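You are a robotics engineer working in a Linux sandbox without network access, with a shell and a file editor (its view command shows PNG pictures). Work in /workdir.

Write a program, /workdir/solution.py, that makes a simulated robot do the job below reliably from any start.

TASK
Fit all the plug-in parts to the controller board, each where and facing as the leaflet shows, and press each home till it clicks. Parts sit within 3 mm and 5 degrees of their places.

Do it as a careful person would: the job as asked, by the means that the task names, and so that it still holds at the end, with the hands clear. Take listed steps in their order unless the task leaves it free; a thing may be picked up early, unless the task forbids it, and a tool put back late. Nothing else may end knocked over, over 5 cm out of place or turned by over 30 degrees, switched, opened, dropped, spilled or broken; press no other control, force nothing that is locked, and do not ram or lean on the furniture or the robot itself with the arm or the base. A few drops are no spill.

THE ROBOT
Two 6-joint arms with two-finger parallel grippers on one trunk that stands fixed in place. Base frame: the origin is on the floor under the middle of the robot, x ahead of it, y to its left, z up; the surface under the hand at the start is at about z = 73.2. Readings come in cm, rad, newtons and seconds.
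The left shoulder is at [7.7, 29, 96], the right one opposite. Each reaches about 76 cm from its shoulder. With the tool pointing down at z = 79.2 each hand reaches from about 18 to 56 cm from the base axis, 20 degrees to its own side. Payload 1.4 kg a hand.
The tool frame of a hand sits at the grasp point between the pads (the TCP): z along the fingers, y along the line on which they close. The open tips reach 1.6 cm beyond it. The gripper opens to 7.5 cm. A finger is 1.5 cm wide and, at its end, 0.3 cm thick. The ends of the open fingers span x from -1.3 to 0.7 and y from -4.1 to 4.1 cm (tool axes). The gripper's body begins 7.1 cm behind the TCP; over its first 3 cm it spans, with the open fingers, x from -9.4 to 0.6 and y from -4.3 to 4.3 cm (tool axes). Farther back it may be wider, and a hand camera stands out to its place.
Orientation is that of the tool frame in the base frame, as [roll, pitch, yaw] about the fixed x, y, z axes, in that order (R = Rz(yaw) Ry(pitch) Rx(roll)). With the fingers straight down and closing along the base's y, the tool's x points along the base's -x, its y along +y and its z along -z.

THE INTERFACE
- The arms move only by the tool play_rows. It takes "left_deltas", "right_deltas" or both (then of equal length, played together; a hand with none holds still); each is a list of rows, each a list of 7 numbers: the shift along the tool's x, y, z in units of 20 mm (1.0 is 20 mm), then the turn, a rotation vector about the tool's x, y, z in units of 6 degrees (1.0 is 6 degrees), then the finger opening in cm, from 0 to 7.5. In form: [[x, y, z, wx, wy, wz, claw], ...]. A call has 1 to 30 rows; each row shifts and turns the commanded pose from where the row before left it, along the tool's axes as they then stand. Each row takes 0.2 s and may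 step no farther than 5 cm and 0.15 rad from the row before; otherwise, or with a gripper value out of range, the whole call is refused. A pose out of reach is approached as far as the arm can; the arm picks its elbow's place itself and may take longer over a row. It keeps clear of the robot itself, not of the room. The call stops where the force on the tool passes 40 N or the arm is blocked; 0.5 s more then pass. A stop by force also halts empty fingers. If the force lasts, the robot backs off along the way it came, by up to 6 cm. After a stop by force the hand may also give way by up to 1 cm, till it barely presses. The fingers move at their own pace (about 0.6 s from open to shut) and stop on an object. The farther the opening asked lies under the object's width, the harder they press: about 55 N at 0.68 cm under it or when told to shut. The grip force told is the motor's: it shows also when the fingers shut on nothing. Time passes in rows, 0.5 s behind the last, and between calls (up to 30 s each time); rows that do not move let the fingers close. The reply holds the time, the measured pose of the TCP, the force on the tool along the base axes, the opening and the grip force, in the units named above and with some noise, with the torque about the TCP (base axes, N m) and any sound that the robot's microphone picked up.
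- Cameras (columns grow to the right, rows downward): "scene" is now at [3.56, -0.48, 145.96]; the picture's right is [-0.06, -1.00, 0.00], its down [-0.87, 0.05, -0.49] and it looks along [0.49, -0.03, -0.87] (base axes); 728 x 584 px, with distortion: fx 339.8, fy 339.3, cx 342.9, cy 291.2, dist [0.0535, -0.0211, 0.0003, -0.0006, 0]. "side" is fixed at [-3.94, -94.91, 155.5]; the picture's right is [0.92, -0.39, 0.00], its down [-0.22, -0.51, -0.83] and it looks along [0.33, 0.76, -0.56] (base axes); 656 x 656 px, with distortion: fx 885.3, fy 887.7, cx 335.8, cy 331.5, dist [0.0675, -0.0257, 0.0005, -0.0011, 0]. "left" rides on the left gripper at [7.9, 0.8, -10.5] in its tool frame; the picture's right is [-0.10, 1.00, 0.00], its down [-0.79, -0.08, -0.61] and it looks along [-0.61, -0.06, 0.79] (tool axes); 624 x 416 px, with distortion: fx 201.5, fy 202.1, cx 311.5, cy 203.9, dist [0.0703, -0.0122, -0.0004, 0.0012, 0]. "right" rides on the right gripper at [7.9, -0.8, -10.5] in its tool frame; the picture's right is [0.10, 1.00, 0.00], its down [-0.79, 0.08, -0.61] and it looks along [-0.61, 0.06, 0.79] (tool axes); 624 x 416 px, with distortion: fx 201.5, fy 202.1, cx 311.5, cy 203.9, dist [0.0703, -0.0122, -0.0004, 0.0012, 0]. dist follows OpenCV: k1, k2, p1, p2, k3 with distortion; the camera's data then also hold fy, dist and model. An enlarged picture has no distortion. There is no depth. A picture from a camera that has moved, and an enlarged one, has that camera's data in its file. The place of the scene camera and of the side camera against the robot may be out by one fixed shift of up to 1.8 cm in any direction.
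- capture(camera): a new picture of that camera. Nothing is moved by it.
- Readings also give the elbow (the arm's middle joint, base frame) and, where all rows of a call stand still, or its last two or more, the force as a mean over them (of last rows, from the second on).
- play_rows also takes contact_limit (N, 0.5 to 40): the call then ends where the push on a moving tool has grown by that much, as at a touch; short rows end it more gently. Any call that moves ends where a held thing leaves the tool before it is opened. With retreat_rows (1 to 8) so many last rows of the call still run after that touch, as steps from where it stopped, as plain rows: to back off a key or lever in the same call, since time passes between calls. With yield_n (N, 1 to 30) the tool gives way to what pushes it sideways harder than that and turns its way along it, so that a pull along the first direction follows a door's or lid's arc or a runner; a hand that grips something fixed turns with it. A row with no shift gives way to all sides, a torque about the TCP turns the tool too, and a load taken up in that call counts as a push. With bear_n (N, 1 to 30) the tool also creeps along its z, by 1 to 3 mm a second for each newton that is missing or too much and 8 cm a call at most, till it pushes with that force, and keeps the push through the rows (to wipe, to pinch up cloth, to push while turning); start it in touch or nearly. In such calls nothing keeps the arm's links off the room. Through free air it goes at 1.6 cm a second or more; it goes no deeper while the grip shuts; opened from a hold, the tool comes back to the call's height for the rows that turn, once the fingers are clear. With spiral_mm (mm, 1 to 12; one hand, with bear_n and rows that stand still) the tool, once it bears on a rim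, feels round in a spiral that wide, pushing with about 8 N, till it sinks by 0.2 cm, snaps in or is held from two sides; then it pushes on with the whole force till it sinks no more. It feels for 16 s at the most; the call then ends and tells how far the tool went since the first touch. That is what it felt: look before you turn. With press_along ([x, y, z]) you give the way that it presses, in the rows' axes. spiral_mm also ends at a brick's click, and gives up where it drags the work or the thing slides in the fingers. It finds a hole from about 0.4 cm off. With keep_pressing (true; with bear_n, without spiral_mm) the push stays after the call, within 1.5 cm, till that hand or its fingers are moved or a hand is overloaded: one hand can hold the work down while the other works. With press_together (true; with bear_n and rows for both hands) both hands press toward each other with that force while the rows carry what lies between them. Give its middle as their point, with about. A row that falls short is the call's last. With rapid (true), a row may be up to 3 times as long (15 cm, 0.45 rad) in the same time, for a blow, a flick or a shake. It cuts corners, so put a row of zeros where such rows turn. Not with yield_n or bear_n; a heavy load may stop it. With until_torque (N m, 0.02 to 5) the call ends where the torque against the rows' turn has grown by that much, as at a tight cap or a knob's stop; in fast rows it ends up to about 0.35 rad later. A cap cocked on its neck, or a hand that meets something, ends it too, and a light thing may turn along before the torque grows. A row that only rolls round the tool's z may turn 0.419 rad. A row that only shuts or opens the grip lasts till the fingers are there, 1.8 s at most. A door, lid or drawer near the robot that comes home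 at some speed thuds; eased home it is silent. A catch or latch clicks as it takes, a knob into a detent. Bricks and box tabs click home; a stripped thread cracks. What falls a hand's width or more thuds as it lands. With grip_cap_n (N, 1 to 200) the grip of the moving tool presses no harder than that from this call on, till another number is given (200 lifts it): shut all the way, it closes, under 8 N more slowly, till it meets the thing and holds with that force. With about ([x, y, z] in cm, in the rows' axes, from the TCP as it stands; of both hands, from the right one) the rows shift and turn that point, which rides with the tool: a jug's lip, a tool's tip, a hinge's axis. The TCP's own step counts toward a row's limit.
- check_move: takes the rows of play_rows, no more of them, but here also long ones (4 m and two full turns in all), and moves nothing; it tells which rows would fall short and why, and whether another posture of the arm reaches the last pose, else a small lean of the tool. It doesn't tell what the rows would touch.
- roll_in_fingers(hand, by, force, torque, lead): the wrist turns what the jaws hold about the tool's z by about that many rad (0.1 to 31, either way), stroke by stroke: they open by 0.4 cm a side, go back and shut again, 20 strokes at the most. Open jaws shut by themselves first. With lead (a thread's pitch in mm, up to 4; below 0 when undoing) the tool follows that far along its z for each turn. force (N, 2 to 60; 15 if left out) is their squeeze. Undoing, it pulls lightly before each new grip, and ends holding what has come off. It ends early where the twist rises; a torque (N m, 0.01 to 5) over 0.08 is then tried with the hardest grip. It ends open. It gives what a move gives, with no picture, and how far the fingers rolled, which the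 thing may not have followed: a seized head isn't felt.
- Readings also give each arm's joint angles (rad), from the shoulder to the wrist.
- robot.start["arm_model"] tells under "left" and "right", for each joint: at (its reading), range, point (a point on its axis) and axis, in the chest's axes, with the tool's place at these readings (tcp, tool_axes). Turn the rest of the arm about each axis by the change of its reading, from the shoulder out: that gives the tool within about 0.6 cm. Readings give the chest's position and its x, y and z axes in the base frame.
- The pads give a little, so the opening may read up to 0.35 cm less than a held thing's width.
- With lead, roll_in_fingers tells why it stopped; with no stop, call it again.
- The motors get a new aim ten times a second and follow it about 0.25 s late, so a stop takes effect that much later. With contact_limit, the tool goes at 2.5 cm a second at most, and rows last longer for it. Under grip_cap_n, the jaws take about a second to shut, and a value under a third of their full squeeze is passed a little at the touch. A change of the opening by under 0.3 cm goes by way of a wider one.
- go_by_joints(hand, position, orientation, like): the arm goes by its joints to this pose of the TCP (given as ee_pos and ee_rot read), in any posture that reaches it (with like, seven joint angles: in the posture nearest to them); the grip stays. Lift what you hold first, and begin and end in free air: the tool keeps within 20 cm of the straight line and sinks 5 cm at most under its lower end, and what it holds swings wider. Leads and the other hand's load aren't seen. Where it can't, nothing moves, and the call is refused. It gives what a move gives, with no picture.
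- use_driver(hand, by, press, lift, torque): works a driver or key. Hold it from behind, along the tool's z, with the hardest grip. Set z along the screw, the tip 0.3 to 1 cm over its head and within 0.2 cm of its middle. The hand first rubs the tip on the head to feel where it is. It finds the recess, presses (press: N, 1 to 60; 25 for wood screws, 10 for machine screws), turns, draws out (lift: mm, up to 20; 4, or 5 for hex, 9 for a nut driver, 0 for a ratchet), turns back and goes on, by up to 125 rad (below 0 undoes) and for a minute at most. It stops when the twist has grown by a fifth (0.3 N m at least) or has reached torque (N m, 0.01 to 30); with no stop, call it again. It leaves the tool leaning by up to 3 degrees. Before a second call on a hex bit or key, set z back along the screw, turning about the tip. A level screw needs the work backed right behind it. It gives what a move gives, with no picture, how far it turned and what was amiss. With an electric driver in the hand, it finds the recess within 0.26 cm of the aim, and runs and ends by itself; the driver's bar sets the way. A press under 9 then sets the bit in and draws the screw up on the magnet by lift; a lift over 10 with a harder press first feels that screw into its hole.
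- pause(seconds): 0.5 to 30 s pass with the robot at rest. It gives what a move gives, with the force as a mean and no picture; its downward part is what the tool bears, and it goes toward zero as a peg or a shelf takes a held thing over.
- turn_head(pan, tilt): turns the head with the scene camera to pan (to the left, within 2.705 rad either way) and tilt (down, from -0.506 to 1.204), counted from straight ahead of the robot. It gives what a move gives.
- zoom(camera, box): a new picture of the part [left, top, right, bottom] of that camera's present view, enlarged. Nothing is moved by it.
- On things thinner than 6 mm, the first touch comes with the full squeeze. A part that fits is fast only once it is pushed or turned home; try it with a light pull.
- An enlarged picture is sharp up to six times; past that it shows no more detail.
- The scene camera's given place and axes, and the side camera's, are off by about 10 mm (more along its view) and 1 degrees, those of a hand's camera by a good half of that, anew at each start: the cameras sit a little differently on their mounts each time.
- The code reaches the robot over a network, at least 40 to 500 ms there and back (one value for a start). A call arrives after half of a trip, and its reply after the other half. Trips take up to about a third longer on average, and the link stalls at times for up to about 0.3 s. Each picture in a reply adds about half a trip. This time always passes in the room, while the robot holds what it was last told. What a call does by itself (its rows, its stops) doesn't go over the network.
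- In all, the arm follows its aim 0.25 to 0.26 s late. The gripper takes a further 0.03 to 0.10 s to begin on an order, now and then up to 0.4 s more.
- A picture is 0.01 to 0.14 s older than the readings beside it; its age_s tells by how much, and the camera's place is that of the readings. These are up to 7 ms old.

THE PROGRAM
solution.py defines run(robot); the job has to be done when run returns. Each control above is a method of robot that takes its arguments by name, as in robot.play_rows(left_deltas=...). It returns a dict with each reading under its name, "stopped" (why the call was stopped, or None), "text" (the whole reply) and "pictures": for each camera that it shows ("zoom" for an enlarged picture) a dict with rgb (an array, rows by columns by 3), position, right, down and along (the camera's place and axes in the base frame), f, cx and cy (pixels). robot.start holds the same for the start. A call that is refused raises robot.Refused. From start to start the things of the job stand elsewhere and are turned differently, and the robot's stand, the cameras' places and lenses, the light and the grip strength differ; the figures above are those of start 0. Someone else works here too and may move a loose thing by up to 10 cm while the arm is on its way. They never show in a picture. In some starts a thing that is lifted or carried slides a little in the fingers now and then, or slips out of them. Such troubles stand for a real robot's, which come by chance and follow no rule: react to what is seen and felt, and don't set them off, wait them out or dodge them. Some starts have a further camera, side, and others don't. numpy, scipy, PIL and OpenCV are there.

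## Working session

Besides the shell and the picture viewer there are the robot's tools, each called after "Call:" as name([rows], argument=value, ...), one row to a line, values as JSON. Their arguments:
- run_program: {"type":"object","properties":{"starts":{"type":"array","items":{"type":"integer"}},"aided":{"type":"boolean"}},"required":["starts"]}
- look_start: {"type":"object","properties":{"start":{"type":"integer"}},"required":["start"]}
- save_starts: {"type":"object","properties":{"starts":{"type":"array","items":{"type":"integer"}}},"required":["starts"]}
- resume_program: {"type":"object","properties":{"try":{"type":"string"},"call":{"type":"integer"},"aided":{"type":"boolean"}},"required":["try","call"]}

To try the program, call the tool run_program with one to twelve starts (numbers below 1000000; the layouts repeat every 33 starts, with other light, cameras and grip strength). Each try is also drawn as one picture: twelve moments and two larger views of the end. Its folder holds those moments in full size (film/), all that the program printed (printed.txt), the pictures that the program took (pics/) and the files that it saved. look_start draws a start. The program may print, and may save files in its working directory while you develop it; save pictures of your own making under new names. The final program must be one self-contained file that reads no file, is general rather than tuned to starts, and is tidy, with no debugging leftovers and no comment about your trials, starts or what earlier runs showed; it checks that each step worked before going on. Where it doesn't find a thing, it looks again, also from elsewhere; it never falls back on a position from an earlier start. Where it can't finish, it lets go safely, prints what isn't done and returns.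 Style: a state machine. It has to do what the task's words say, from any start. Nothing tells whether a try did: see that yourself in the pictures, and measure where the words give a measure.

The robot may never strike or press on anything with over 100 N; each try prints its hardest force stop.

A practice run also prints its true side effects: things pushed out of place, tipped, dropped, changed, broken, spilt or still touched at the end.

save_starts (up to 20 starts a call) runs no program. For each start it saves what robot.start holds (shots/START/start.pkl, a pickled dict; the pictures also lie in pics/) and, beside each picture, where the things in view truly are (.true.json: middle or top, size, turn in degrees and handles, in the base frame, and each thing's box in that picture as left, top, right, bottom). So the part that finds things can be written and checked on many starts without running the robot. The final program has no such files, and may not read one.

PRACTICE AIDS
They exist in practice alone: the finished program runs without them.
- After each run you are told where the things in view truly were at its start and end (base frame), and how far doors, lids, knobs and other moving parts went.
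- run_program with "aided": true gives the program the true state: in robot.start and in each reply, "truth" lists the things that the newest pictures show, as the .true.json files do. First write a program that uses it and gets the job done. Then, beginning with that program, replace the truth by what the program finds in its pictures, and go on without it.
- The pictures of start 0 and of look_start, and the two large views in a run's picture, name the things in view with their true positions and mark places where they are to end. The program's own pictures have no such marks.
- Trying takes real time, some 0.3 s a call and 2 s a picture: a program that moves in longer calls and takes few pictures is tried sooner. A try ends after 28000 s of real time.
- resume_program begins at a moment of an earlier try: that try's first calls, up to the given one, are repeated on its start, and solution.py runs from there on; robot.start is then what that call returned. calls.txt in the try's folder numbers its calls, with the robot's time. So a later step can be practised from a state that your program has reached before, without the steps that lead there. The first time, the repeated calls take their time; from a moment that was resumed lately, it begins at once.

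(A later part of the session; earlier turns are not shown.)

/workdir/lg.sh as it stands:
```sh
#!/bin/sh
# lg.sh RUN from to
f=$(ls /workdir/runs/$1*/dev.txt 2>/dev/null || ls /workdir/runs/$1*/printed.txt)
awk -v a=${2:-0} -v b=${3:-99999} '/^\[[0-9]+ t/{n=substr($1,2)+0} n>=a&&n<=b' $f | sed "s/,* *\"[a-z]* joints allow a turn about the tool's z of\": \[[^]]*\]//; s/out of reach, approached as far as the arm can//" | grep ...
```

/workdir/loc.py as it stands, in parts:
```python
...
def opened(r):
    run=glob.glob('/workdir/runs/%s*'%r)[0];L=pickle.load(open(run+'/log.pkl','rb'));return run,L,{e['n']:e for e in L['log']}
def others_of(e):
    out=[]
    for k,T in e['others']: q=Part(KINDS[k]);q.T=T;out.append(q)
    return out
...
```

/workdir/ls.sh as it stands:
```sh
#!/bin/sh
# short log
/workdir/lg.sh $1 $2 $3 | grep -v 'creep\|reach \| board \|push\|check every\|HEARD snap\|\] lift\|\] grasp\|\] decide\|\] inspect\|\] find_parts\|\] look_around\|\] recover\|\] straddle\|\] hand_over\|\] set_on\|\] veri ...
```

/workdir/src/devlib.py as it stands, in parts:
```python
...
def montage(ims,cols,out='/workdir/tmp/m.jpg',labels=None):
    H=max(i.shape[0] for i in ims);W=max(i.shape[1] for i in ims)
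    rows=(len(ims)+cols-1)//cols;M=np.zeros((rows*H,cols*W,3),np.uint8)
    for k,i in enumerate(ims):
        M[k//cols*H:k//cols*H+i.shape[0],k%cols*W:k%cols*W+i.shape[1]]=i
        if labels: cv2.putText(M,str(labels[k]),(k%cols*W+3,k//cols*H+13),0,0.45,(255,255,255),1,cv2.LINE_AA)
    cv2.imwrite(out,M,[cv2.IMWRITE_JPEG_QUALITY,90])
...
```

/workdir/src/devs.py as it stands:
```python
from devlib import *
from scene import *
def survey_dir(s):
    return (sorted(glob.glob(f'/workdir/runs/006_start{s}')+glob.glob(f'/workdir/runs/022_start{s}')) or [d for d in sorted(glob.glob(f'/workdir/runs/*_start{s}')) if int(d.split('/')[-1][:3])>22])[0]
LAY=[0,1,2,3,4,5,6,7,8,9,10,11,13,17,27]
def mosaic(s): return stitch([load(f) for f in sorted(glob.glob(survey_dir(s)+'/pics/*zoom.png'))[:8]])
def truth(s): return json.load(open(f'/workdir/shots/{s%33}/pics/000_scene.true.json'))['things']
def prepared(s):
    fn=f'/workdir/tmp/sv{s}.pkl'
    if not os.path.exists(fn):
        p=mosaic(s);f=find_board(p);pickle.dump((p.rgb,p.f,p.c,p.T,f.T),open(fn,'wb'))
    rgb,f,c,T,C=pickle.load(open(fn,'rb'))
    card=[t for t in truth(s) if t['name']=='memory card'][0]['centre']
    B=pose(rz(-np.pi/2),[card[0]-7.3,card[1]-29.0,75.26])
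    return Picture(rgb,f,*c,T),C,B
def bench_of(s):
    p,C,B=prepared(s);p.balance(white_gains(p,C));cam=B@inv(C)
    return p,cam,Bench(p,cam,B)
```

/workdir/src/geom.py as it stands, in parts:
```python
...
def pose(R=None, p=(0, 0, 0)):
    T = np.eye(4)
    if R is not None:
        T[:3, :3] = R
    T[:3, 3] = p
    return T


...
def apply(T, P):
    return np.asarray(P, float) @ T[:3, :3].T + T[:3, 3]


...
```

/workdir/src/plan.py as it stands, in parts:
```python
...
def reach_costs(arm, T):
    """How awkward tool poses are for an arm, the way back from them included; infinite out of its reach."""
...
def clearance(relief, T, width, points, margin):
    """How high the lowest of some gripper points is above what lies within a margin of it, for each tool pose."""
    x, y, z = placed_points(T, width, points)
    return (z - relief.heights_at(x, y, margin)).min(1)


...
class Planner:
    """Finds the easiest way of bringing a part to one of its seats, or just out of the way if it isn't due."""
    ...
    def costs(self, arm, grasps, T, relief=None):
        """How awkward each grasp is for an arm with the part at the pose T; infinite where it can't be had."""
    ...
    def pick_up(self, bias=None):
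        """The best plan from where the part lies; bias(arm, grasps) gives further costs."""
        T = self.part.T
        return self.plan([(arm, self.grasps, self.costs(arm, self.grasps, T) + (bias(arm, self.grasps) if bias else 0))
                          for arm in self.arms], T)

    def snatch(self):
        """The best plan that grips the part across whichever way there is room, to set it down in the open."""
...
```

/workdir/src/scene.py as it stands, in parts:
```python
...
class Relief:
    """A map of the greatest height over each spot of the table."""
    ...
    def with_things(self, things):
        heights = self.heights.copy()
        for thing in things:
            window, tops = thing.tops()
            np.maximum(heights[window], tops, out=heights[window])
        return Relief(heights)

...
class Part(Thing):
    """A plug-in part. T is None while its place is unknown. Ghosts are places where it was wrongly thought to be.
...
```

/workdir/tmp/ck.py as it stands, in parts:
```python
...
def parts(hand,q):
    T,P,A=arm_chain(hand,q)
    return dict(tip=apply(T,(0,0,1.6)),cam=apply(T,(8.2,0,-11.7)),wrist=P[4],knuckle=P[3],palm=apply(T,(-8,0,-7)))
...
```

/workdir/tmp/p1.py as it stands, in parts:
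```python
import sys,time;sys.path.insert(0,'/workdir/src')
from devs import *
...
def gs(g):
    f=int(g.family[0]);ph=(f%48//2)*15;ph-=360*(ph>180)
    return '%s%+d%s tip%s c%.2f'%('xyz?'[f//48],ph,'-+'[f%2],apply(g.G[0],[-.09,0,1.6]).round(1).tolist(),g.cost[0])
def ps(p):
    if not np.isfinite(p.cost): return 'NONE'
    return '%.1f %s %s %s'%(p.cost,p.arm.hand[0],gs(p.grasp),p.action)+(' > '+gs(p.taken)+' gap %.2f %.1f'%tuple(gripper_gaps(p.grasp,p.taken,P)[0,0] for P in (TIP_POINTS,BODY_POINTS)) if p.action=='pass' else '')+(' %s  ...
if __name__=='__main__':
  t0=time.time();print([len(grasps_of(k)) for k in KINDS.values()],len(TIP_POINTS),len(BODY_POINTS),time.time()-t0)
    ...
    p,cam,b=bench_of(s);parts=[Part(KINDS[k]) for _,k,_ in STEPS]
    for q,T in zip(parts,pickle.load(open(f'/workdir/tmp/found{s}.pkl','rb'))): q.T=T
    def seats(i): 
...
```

```bash
cd /workdir && cat tmp/p1.py | head -30; cat > tmp/h4.py <<'EOF'
"""h4.py RUN n kind: why a pick is (in)feasible"""
import sys;sys.path.insert(0,'/workdir/tmp');sys.path.insert(0,'/workdir')
from p1 import arms,ps,gs
from loc import *
def setup(r,n,name):
    run,L,log=opened(r);e=log[min(log,key=lambda k:abs(k-n))];parts=others_of(e)
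    if e['T'] is not None: q=Part(KINDS[e['kind']]);q.T=e['T'];parts.append(q)
    for a,er in zip(arms,L['errors']): a.errors=er
    b=L['bench'];q=[p for p in parts if p.kind.name==name][0];i=[s[1] for s in STEPS].index(name)
    S=b.board.T@pose(None,STEPS[i][2])
    return Planner(arms,b,q,[p for p in parts if p is not q],[S]+[S@pose(rz(np.pi))]*q.kind.reversible,True),q
if __name__=='__main__':
    pl,q=setup(sys.argv[1],int(sys.argv[2]),sys.argv[3]);g=pl.grasps
    print(q.middle,'yaw',np.degrees(np.arctan2(q.T[1,0],q.T[0,0])),'board',pl.bench.board.T[:3,3],'table',pl.bench.table,'low',apply(q.T,q.model.corners)[:,2].min())
    for a in arms:
        tools=q.T@g.G;k=np.flatnonzero((tools[:,2,2]<-.55)&(np.abs(tools[:,2,1])<.66));n0=len(k)
        rc=reach_costs(a,tools[k]);k=k[np.isfinite(rc)];n1=len(k)
        k=k[clearance(pl.relief,tools[k],g.width[k],BODY_POINTS,.8)>.4];n2=len(k)
        c=clearance(pl.relief,tools[k],g.width[k],TIP_POINTS,.1) if n2 else np.zeros(1)-9
        co=pl.costs(a,g,q.T)
        print(a.hand,n0,n1,n2,'tip',c.max(),'best',co.min(),gs(g[[co.argmin()]]),'fit',pl.fitting[a].min())
    t0=time.time();print(ps(pl.pick_up()),time.time()-t0,'| snatch',ps(pl.snatch()))
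    print({r:(len(s),round(min([x[2] for x in s]+[99]),1)) for r,s in pl.stages.items()})
EOF
python tmp/h4.py 035_start35 120 "red fuse"; python tmp/h4.py 035_start35 120 "green fuse"; python tmp/h4.py 035_start41 620 "red fuse";  python tmp/h4.py 035_start38 1200 "red fuse"; python tmp/h4.py 035_start38 1200 "green fuse"
```

```text
import sys,time;sys.path.insert(0,'/workdir/src')
from devs import *
from plan import *
class A:
    def __init__(s,h): s.hand=h;s.errors=np.zeros(24)
    def solve(s,T): return inverse(s.hand,T,LEAST_BEND)
arms=[A('left'),A('right')]
def gs(g):
    f=int(g.family[0]);ph=(f%48//2)*15;ph-=360*(ph>180)
    return '%s%+d%s tip%s c%.2f'%('xyz?'[f//48],ph,'-+'[f%2],apply(g.G[0],[-.09,0,1.6]).round(1).tolist(),g.cost[0])
def ps(p):
    if not np.isfinite(p.cost): return 'NONE'
    return '%.1f %s %s %s'%(p.cost,p.arm.hand[0],gs(p.grasp),p.action)+(' > '+gs(p.taken)+' gap %.2f %.1f'%tuple(gripper_gaps(p.grasp,p.taken,P)[0,0] for P in (TIP_POINTS,BODY_POINTS)) if p.action=='pass' else '')+(' %s z%.1f'%(p.T[:2,3].round(),p.T[2,2]) if p.action!='fit' else '')
if __name__=='__main__':
  t0=time.time();print([len(grasps_of(k)) for k in KINDS.values()],len(TIP_POINTS),len(BODY_POINTS),time.time()-t0)
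  for s in map(int,sys.argv[1:]):
    p,cam,b=bench_of(s);parts=[Part(KINDS[k]) for _,k,_ in STEPS]
    for q,T in zip(parts,pickle.load(open(f'/workdir/tmp/found{s}.pkl','rb'))): q.T=T
    def seats(i): 
        S=b.board.T@pose(None,STEPS[i][2]);return [S]+[S@pose(rz(np.pi))]*parts[i].kind.reversible
    def go(i,due):
        q=parts[i]
        for n in range(4):
            t0=time.time();pl=Planner(arms,b,q,[o for o in parts if o is not q],seats(i),due);P=pl.pick_up();o=ps(P)
            while P.action=='pass' and len(o)<300: P=pl.carry_on(P.taker,P.taken,q.T);o+=' | '+ps(P)[:6]+str(P.action)
            print(s,STEPS[i][0],'' if due else 'aside','%.1fs'%(time.time()-t0),o)
            if not np.isfinite(P.cost): q.T=seats(i)[0] if due else q.T;return
            q.T=P.T
            if P.action=='fit' or not due: return
    for i,q in enumerate(parts):
[ 20.63 -10.45  73.28] yaw -107.22100664022985 board [37.3   3.99 75.14] table 73.08479405760427 low 73.07822662619387
left 139 8 8 tip 0.09502411 best 3.649804499240011 x+75- tip[0.0, 0.0, 0.9] c0.69 fit 0.6830935394534379
right 139 42 8 tip 0.09502411 best 3.5024824608102234 x+75- tip[0.0, 0.0, 0.9] c0.69 fit 0.695163933688868
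[ 46.56 -33.13  73.36] yaw 28.420912722299825 board [37.3   3.99 75.14] table 73.08479405760427 low 73.0032907987869
left 202 0 0 tip -9.0 best inf x+0- tip[0.0, -0.6, 1.4] c1.45 fit 0.7043412360898231
right 202 164 74 tip 0.1761322 best 0.8148728379456711 x-90+ tip[0.0, -0.2, 1.2] c0.51 fit 0.678008404254653
[ 34.04 -24.3   73.3 ] yaw -24.504326339256817 board [42.4  -0.81 75.16] table 73.1004625039358 low 73.08173353220539
left 139 31 0 tip -9.0 best inf x+0- tip[0.0, -0.6, 1.4] c1.45 fit 0.7614435491388467
right 139 92 52 tip 0.08047485 best 1.6225992251761434 x-75+ tip[0.0, -0.0, 1.1] c0.69 fit 0.6915525014338366
[21.33  3.36 73.52] yaw -131.64302882014832 board [36.4  -2.14 75.38] table 73.31720639785038 low 73.31047854843317
left 139 15 0 tip -9.0 best inf x+0- tip[0.0, -0.6, 1.4] c1.45 fit 0.7223129364125009
right 139 67 0 tip -9.0 best inf x+0- tip[0.0, -0.6, 1.4] c1.45 fit 0.6663607293204523
[ 24.99 -10.27  73.03] yaw -91.85884570434416 board [36.4  -2.14 75.38] table 73.31720639785038 low 72.75812450931805
left 139 8 0 tip -9.0 best inf x+0- tip[0.0, -0.6, 1.4] c1.45 fit 0.7585096575109693
right 139 42 0 tip -9.0 best inf x+0- tip[0.0, -0.6, 1.4] c1.45 fit 0.6584769416187464Traceback (most recent call last):
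  File "/workdir/tmp/h4.py", line 22, in <module>
    t0=time.time();print(ps(pl.pick_up()),time.time()-t0,'| snatch',ps(pl.snatch()))
       ^^^^
NameError: name 'time' is not defined. Did you forget to import 'time'?
Traceback (most recent call last):
  File "/workdir/tmp/h4.py", line 22, in <module>
    t0=time.time();print(ps(pl.pick_up()),time.time()-t0,'| snatch',ps(pl.snatch()))
       ^^^^
NameError: name 'time' is not defined. Did you forget to import 'time'?
Traceback (most recent call last):
  File "/workdir/tmp/h4.py", line 22, in <module>
    t0=time.time();print(ps(pl.pick_up()),time.time()-t0,'| snatch',ps(pl.snatch()))
       ^^^^
NameError: name 'time' is not defined. Did you forget to import 'time'?
Traceback (most recent call last):
  File "/workdir/tmp/h4.py", line 22, in <module>
    t0=time.time();print(ps(pl.pick_up()),time.time()-t0,'| snatch',ps(pl.snatch()))
       ^^^^
NameError: name 'time' is not defined. Did you forget to import 'time'?
Traceback (most recent call last):
  File "/workdir/tmp/h4.py", line 22, in <module>
    t0=time.time();print(ps(pl.pick_up()),time.time()-t0,'| snatch',ps(pl.snatch()))
       ^^^^
NameError: name 'time' is not defined. Did you forget to import 'time'?
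```

```bash
cd /workdir && sed -i '2s/import sys;/import sys,time;/' tmp/h4.py; for a in "035_start35 120 red" "035_start35 120 green" "035_start41 620 red" "035_start38 1200 red"; do set -- $a; python tmp/h4.py $1 $2 "$3 fuse" | tail -2; done; cat > tmp/rel.py <<'EOF'
"""rel.py RUN n: relief map"""
import sys;sys.path.insert(0,'/workdir')
from loc import *
ims=[]
for r,n in zip(sys.argv[1::2],sys.argv[2::2]):
    run,L,log=opened(r);e=log[min(log,key=lambda k:abs(k-int(n)))];b=L['bench']
    h=b.relief.with_things(others_of(e)).heights-b.table
    im=cv2.applyColorMap(np.clip(h/6*255,0,255).astype(np.uint8),cv2.COLORMAP_JET)[::-1,::-1]
    ims.append(cv2.resize(im,None,fx=800/im.shape[1],fy=800/im.shape[1],interpolation=cv2.INTER_AREA));print(Relief.LOW,Relief.SHAPE,Relief.CELL)
montage(ims,2)
EOF
python tmp/rel.py 035_start35 120 035_start41 620 035_start38 1200 035_start47 100
```

```text
21.1 r x+75- tip[0.0, 0.0, 1.1] c0.69 put [ 23. -11.] z0.0 1.23298978805542 | snatch 9.6 r ?+165- tip[-0.1, 0.0, 1.0] c2.33 drop [ 23. -13.] z0.0
{1: (32, np.float64(11.5)), 2: (32, np.float64(11.4))}
7.9 r x-105- tip[0.0, -0.0, 0.8] c1.86 pass > y+15- tip[0.0, 0.0, 1.6] c0.57 gap 0.36 3.4 [37. -1.] z0.7 0.9806418418884277 | snatch 5.3 r ?+150- tip[-0.0, -0.3, 1.0] c1.92 drop [ 25. -15.] z-0.1
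{1: (32, np.float64(11.5))}
12.0 r x-75+ tip[0.0, -0.0, 0.9] c0.69 put [28. -6.] z0.0 0.9367380142211914 | snatch 5.6 r ?+45- tip[-0.1, -0.1, 1.0] c2.25 drop [29. -4.] z0.0
{1: (32, np.float64(9.1))}
NONE 1.0851936340332031 | snatch 8.6 l ?+15+ tip[0.0, -0.1, 1.0] c2.46 drop [22.  5.] z0.0
{1: (32, np.float64(11.8)), 2: (32, np.float64(11.8))}
[  5. -68.] (820, 1360) 0.1
[  5. -68.] (820, 1360) 0.1
[  5. -68.] (820, 1360) 0.1
[  5. -68.] (820, 1360) 0.1
```

View /workdir/tmp/m.jpg

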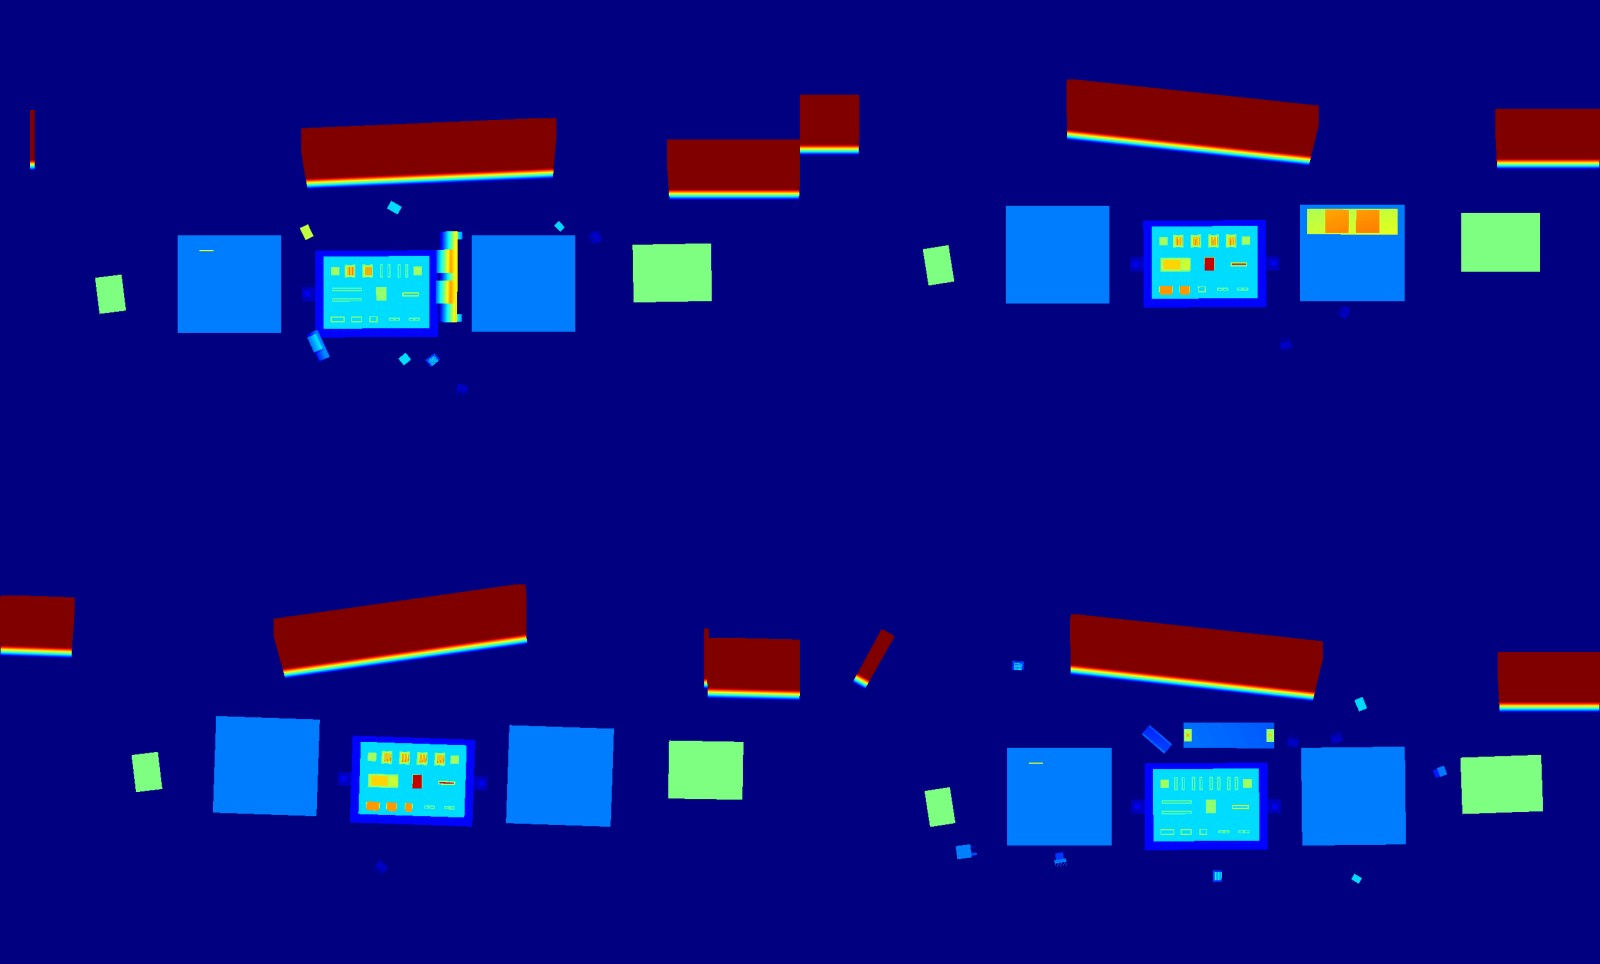

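```bash
cd /workdir && ./ls.sh 035_start41 600 660; ./ls.sh 035_start35 100 150; ./ls.sh 035_start35 545 1100 | grep -v "TROUBLE no way\|plan NONE" | uniq | head -90
```

```text
[601 t1030] take grey plug
 #602 passed 0.81 [-0.7 -0.7 -0.2] [-0.29 0.13 0.18]
 #604 passed 0.68 [ 0.1 -0.2 0. ] [-0.08 -0.06 0.04]
 #611 hold 0.85 w1.01 [-0.1 -1.6 -0.1] [-0.01 0. 0.06]
 next 0.8 r x+15- tip[-0.0, 0.28, 1.51] fit
[611 t1044] align grey plug
 #613 hold 0.85 w1.01 [-0.1 -0.9 0.2] [-0.01 0. 0.04]
 off [-0.03 -0.03 1.73] [ 0.8 -0.2 -0.1] F [-4. -5. 0.] e -0.06 
 #618 hold 0.85 w1.01 [ 0. 0.7 -0. ] [ 0.02 -0. -0.02]
 TOUCH 0.65 [-0.1 -0.02 0. ] [-1.3 0.2 0.2] F [-1. 0. 4.] e -0.02 
[618 t1055] press grey plug
 #626 home 0.89 [-0. 0. 0.2] [0.01 0.04 0.01]
Fitted the grey plug (FAN).
[626 t1065] approach red fuse
 plan 11.9 r x-75+ tip[0.0, -0.02, 0.89] put [28. -6. 73.]
 #628 locate 1.66 [ 1.9 -0.9 0.4] [-0.5 -0.2 -0.54]
 plan NONE
TROUBLE no way to pick up the red fuse
[640 t1082] approach red fuse
 plan NONE
TROUBLE no way to pick up the red fuse
[649 t1092] approach red fuse
 plan NONE
TROUBLE no way to pick up the red fuse
[658 t1101] approach red fuse
 plan NONE
TROUBLE no way to pick up the red fuse
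[103 t181] press blue driver
 #111 home 0.67 [ 0.2 -0.2 0.1] [-0.01 -0.07 0.08]
Fitted the blue driver (Y).
[111 t191] approach blue driver
 plan 9.6 l y-30+ tip[-0.65, 0.0, 1.5] fit
 #113 locate 1.44 [1.3 0.8 1.4] [ 0.03 0.31 -0.01]
 plan 11.7 l y-45+ tip[0.24, 0.0, 1.22] put [23. 6. 73.]
TROUBLE the fingers missed the blue driver
[129 t211] approach red fuse
 plan NONE
TROUBLE no way to pick up the red fuse
[138 t228] approach red fuse
 plan NONE
TROUBLE no way to pick up the red fuse
[147 t245] approach red fuse
 plan NONE
TROUBLE no way to pick up the red fuse
[547 t886] approach red fuse
[556 t899] approach red fuse
[565 t910] approach red fuse
[574 t921] approach red fuse
[583 t931] approach red fuse
[592 t942] approach red fuse
[601 t954] approach red fuse
 plan 21.0 r x-75+ tip[0.0, -0.02, 1.12] put [23. -5. 73.]
 #603 locate 1.17 [-0.3 2. 0.1] [-0.03 0.03 -0.4 ]
 plan 21.0 r x-75+ tip[0.0, -0.02, 0.89] put [23. -5. 73.]
[605 t973] nestle red fuse
 #608 extra {'right hand ': "row 2 (row 2: the arm would meet the robot's body; short by 0.9 cm and 0.035 rad)"}
 #610 near 0.75 dz 0.11
 tip [ 0.2 -0.09 1.21] slid [-0.14 0.04 0.45]
 #618 near 0.65 dz 0.07
 tip [-0.03 -0.07 0.8 ] slid [-0.03 0.01 0.08]
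 #622 hold 0.78 w1.78 [ 0. -34.5 -0.4] [-0.09 -0. 0.25]
 next NONE
[638 t1012] approach red fuse
 plan 18.9 r ?+30+ tip[-0.01, -0.13, 1.01] drop [24. -4. 73.]
 #640 locate 1.61 [ 2. -0.5 -0.2] [ 0.38 0.71 -0.07]
 plan 18.9 r ?+30+ tip[-0.01, -0.16, 1.01] drop [24. -4. 73.]
[641 t1030] nestle red fuse
 #647 near 0.83 dz 0.44
 tip [-0.08 0.24 0.88] slid [-0. -0.02 0.04]
 #657 near 0.84 dz 0.38
 tip [-0.22 0.17 1.18] slid [-0.01 -0.05 0.08]
 #667 near 0.85 dz 0.42
 tip [0.06 0.19 1.13] slid [-0.01 -0.06 0.09]
TROUBLE the fingers missed the red fuse
[681 t1071] approach red fuse
 plan 13.4 r x-105+ tip[0.0, -0.02, 0.81] pass > y+15- tip[0.03, 0.0, 1.57] gap 0.26 2.8 [31. -1. 86.]
 #683 locate 1.39 [ 0.7 -0.9 -0.1] [-0.3 0.41 0.15]
 plan 13.4 r x-105+ tip[0.0, -0.02, 0.81] pass > y+15- tip[0.03, 0.0, 1.57] gap 0.26 2.8 [31. -1. 86.]
[684 t1086] nestle red fuse
 #690 near 0.73 dz 0.42
 tip [-0.12 0.39 0.61] slid [-0.18 0.01 -0.15]
 #701 near 0.78 dz 0.46
 tip [-0.02 0.43 0.89] slid [-0.19 0.01 -0.16]
 #705 near 0.82 dz 0.43
 tip [-0.27 0.44 0.77] slid [-0.18 0.01 -0.14]
 #715 near 0.76 dz 0.39
 tip [-0.18 0.4 0.94] slid [-0.05 0. -0.04]
 #722 near 0.73 dz 0.43
 tip [-0.25 0.43 0.82] slid [-0.05 0. -0.04]
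 #726 hold 0.81 w1.79 [ 0.2 0.5 -0.2] [-0.05 0.04 -0.03]
 next 7.1 r x-105+ tip[-0.04, 0.33, 0.87] pass > y-15+ tip[-0.03, 0.0, 1.57] gap 0.30 2.9 [31. -1. 86.]
[726 t1130] meet red fuse
 #728 hold 0.66 w1.79 [ 0.1 3.1 -0.2] [-0.01 0.02 0.09]
[730 t1140] take red fuse
 #731 passed 0.50 [0.4 1.3 0.6] [ 0.46 -0.08 -0.02]
 #734 passed 0.58 [0.3 0.7 0.1] [ 0.14 -0.02 0.04]
 #740 hold 0.66 w1.79 [-0. 0. 0.] [ 0. -0. -0.]
 #741 passed 0.63 [ 1. -0.2 0.4] [ 0.13 -0.29 -0.04]
 #743 passed 0.61 [ 0.4 -0.7 0.5] [-0.03 -0.1 0.03]
 #749 hold 0.66 w1.79 [-0. -0. 0.] [ 0. -0. -0.]
 #750 passed 0.54 [-0.4 -0. 0.3] [0.09 0.11 0.02]
 #755 passed 0.47 [-0. -0.1 -0.2] [ 0. -0.04 0.02]
 #763 hold 0.66 w1.79 [-0. -0. -0.] [ 0. -0. -0.]
[763 t1176] meet_otherwise red fuse
 next 5.8 r x-105+ tip[-0.05, 0.4, 0.83] pass > x-15+ tip[0.0, -0.51, 1.07] gap 0.35 2.5 [31. -1. 86.]
[764 t1181] meet red fuse
 #766 hold 0.66 w1.79 [-0.1 -2. 0.1] [-0. -0.03 -0.04]
[768 t1190] take red fuse
 #769 passed 0.79 [0.8 0.7 0.2] [ 0.28 -0.76 0.17]
 #773 passed 0.85 [-0.7 -0.5 0.3] [-0. 0.03 0.17]
 #781 play_rows STOP None HEARD thud, thud
 #782 hold 0.15 w2.35 [-1.3 -2.9 -1.2] [-0.51 0.15 -0.39]
TROUBLE the red fuse isn't in the fingers as it should be
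[796 t1239] approach red fuse
[805 t1252] approach red fuse
[814 t1262] approach red fuse
[823 t1271] approach green fuse
 plan 7.9 r x-105- tip[0.0, -0.02, 0.8] pass > y+15- tip[0.03, 0.0, 1.57] gap 0.36 3.4 [37. -1. 85.]
 #825 locate 1.05 [-7.3 -4.2 0.9] [-0.23 -0.07 -0.56]
 plan 8.0 r x-105- tip[0.0, -0.02, 0.8] pass > y+15- tip[0.03, 0.0, 1.57] gap 0.36 3.4 [37. -1. 85.]
[828 t1291] nestle green fuse
 #837 near 0.60 dz 0.05
 tip [ 0.13 -0.01 0.85] slid [ 0.06 -0.09 0.43]
TROUBLE the fingers missed the green fuse
[851 t1312] approach green fuse
 plan 10.1 r x-90- tip[0.0, -0.16, 0.49] pass > y+15- tip[-0.28, 0.0, 1.57] gap 0.51 4.1 [37. -0. 85.]
 #853 locate 1.83 [ 0.5 -0. 5.5] [-0.76 -0.53 -0.55]
[865 t1333] approach green fuse
 plan 11.1 r x+105+ tip[0.0, 0.02, 0.8] pass > y-15+ tip[-0.03, 0.0, 1.57] gap 0.36 3.4 [37. -1. 85.]
 #867 locate 0.93 [-2.2 -1.6 1.4] [-0.33 -0.12 -0.36]
 plan 12.2 r x+105+ tip[0.0, 0.02, 0.8] pass > y-15+ tip[-0.03, 0.0, 1.57] gap 0.36 3.4 [37. -1. 85.]
[869 t1355] nestle green fuse
 #878 near 0.64 dz -0.11
 tip [-0.16 -0.01 0.76] slid [ 0.03 -0.04 0.22]
```

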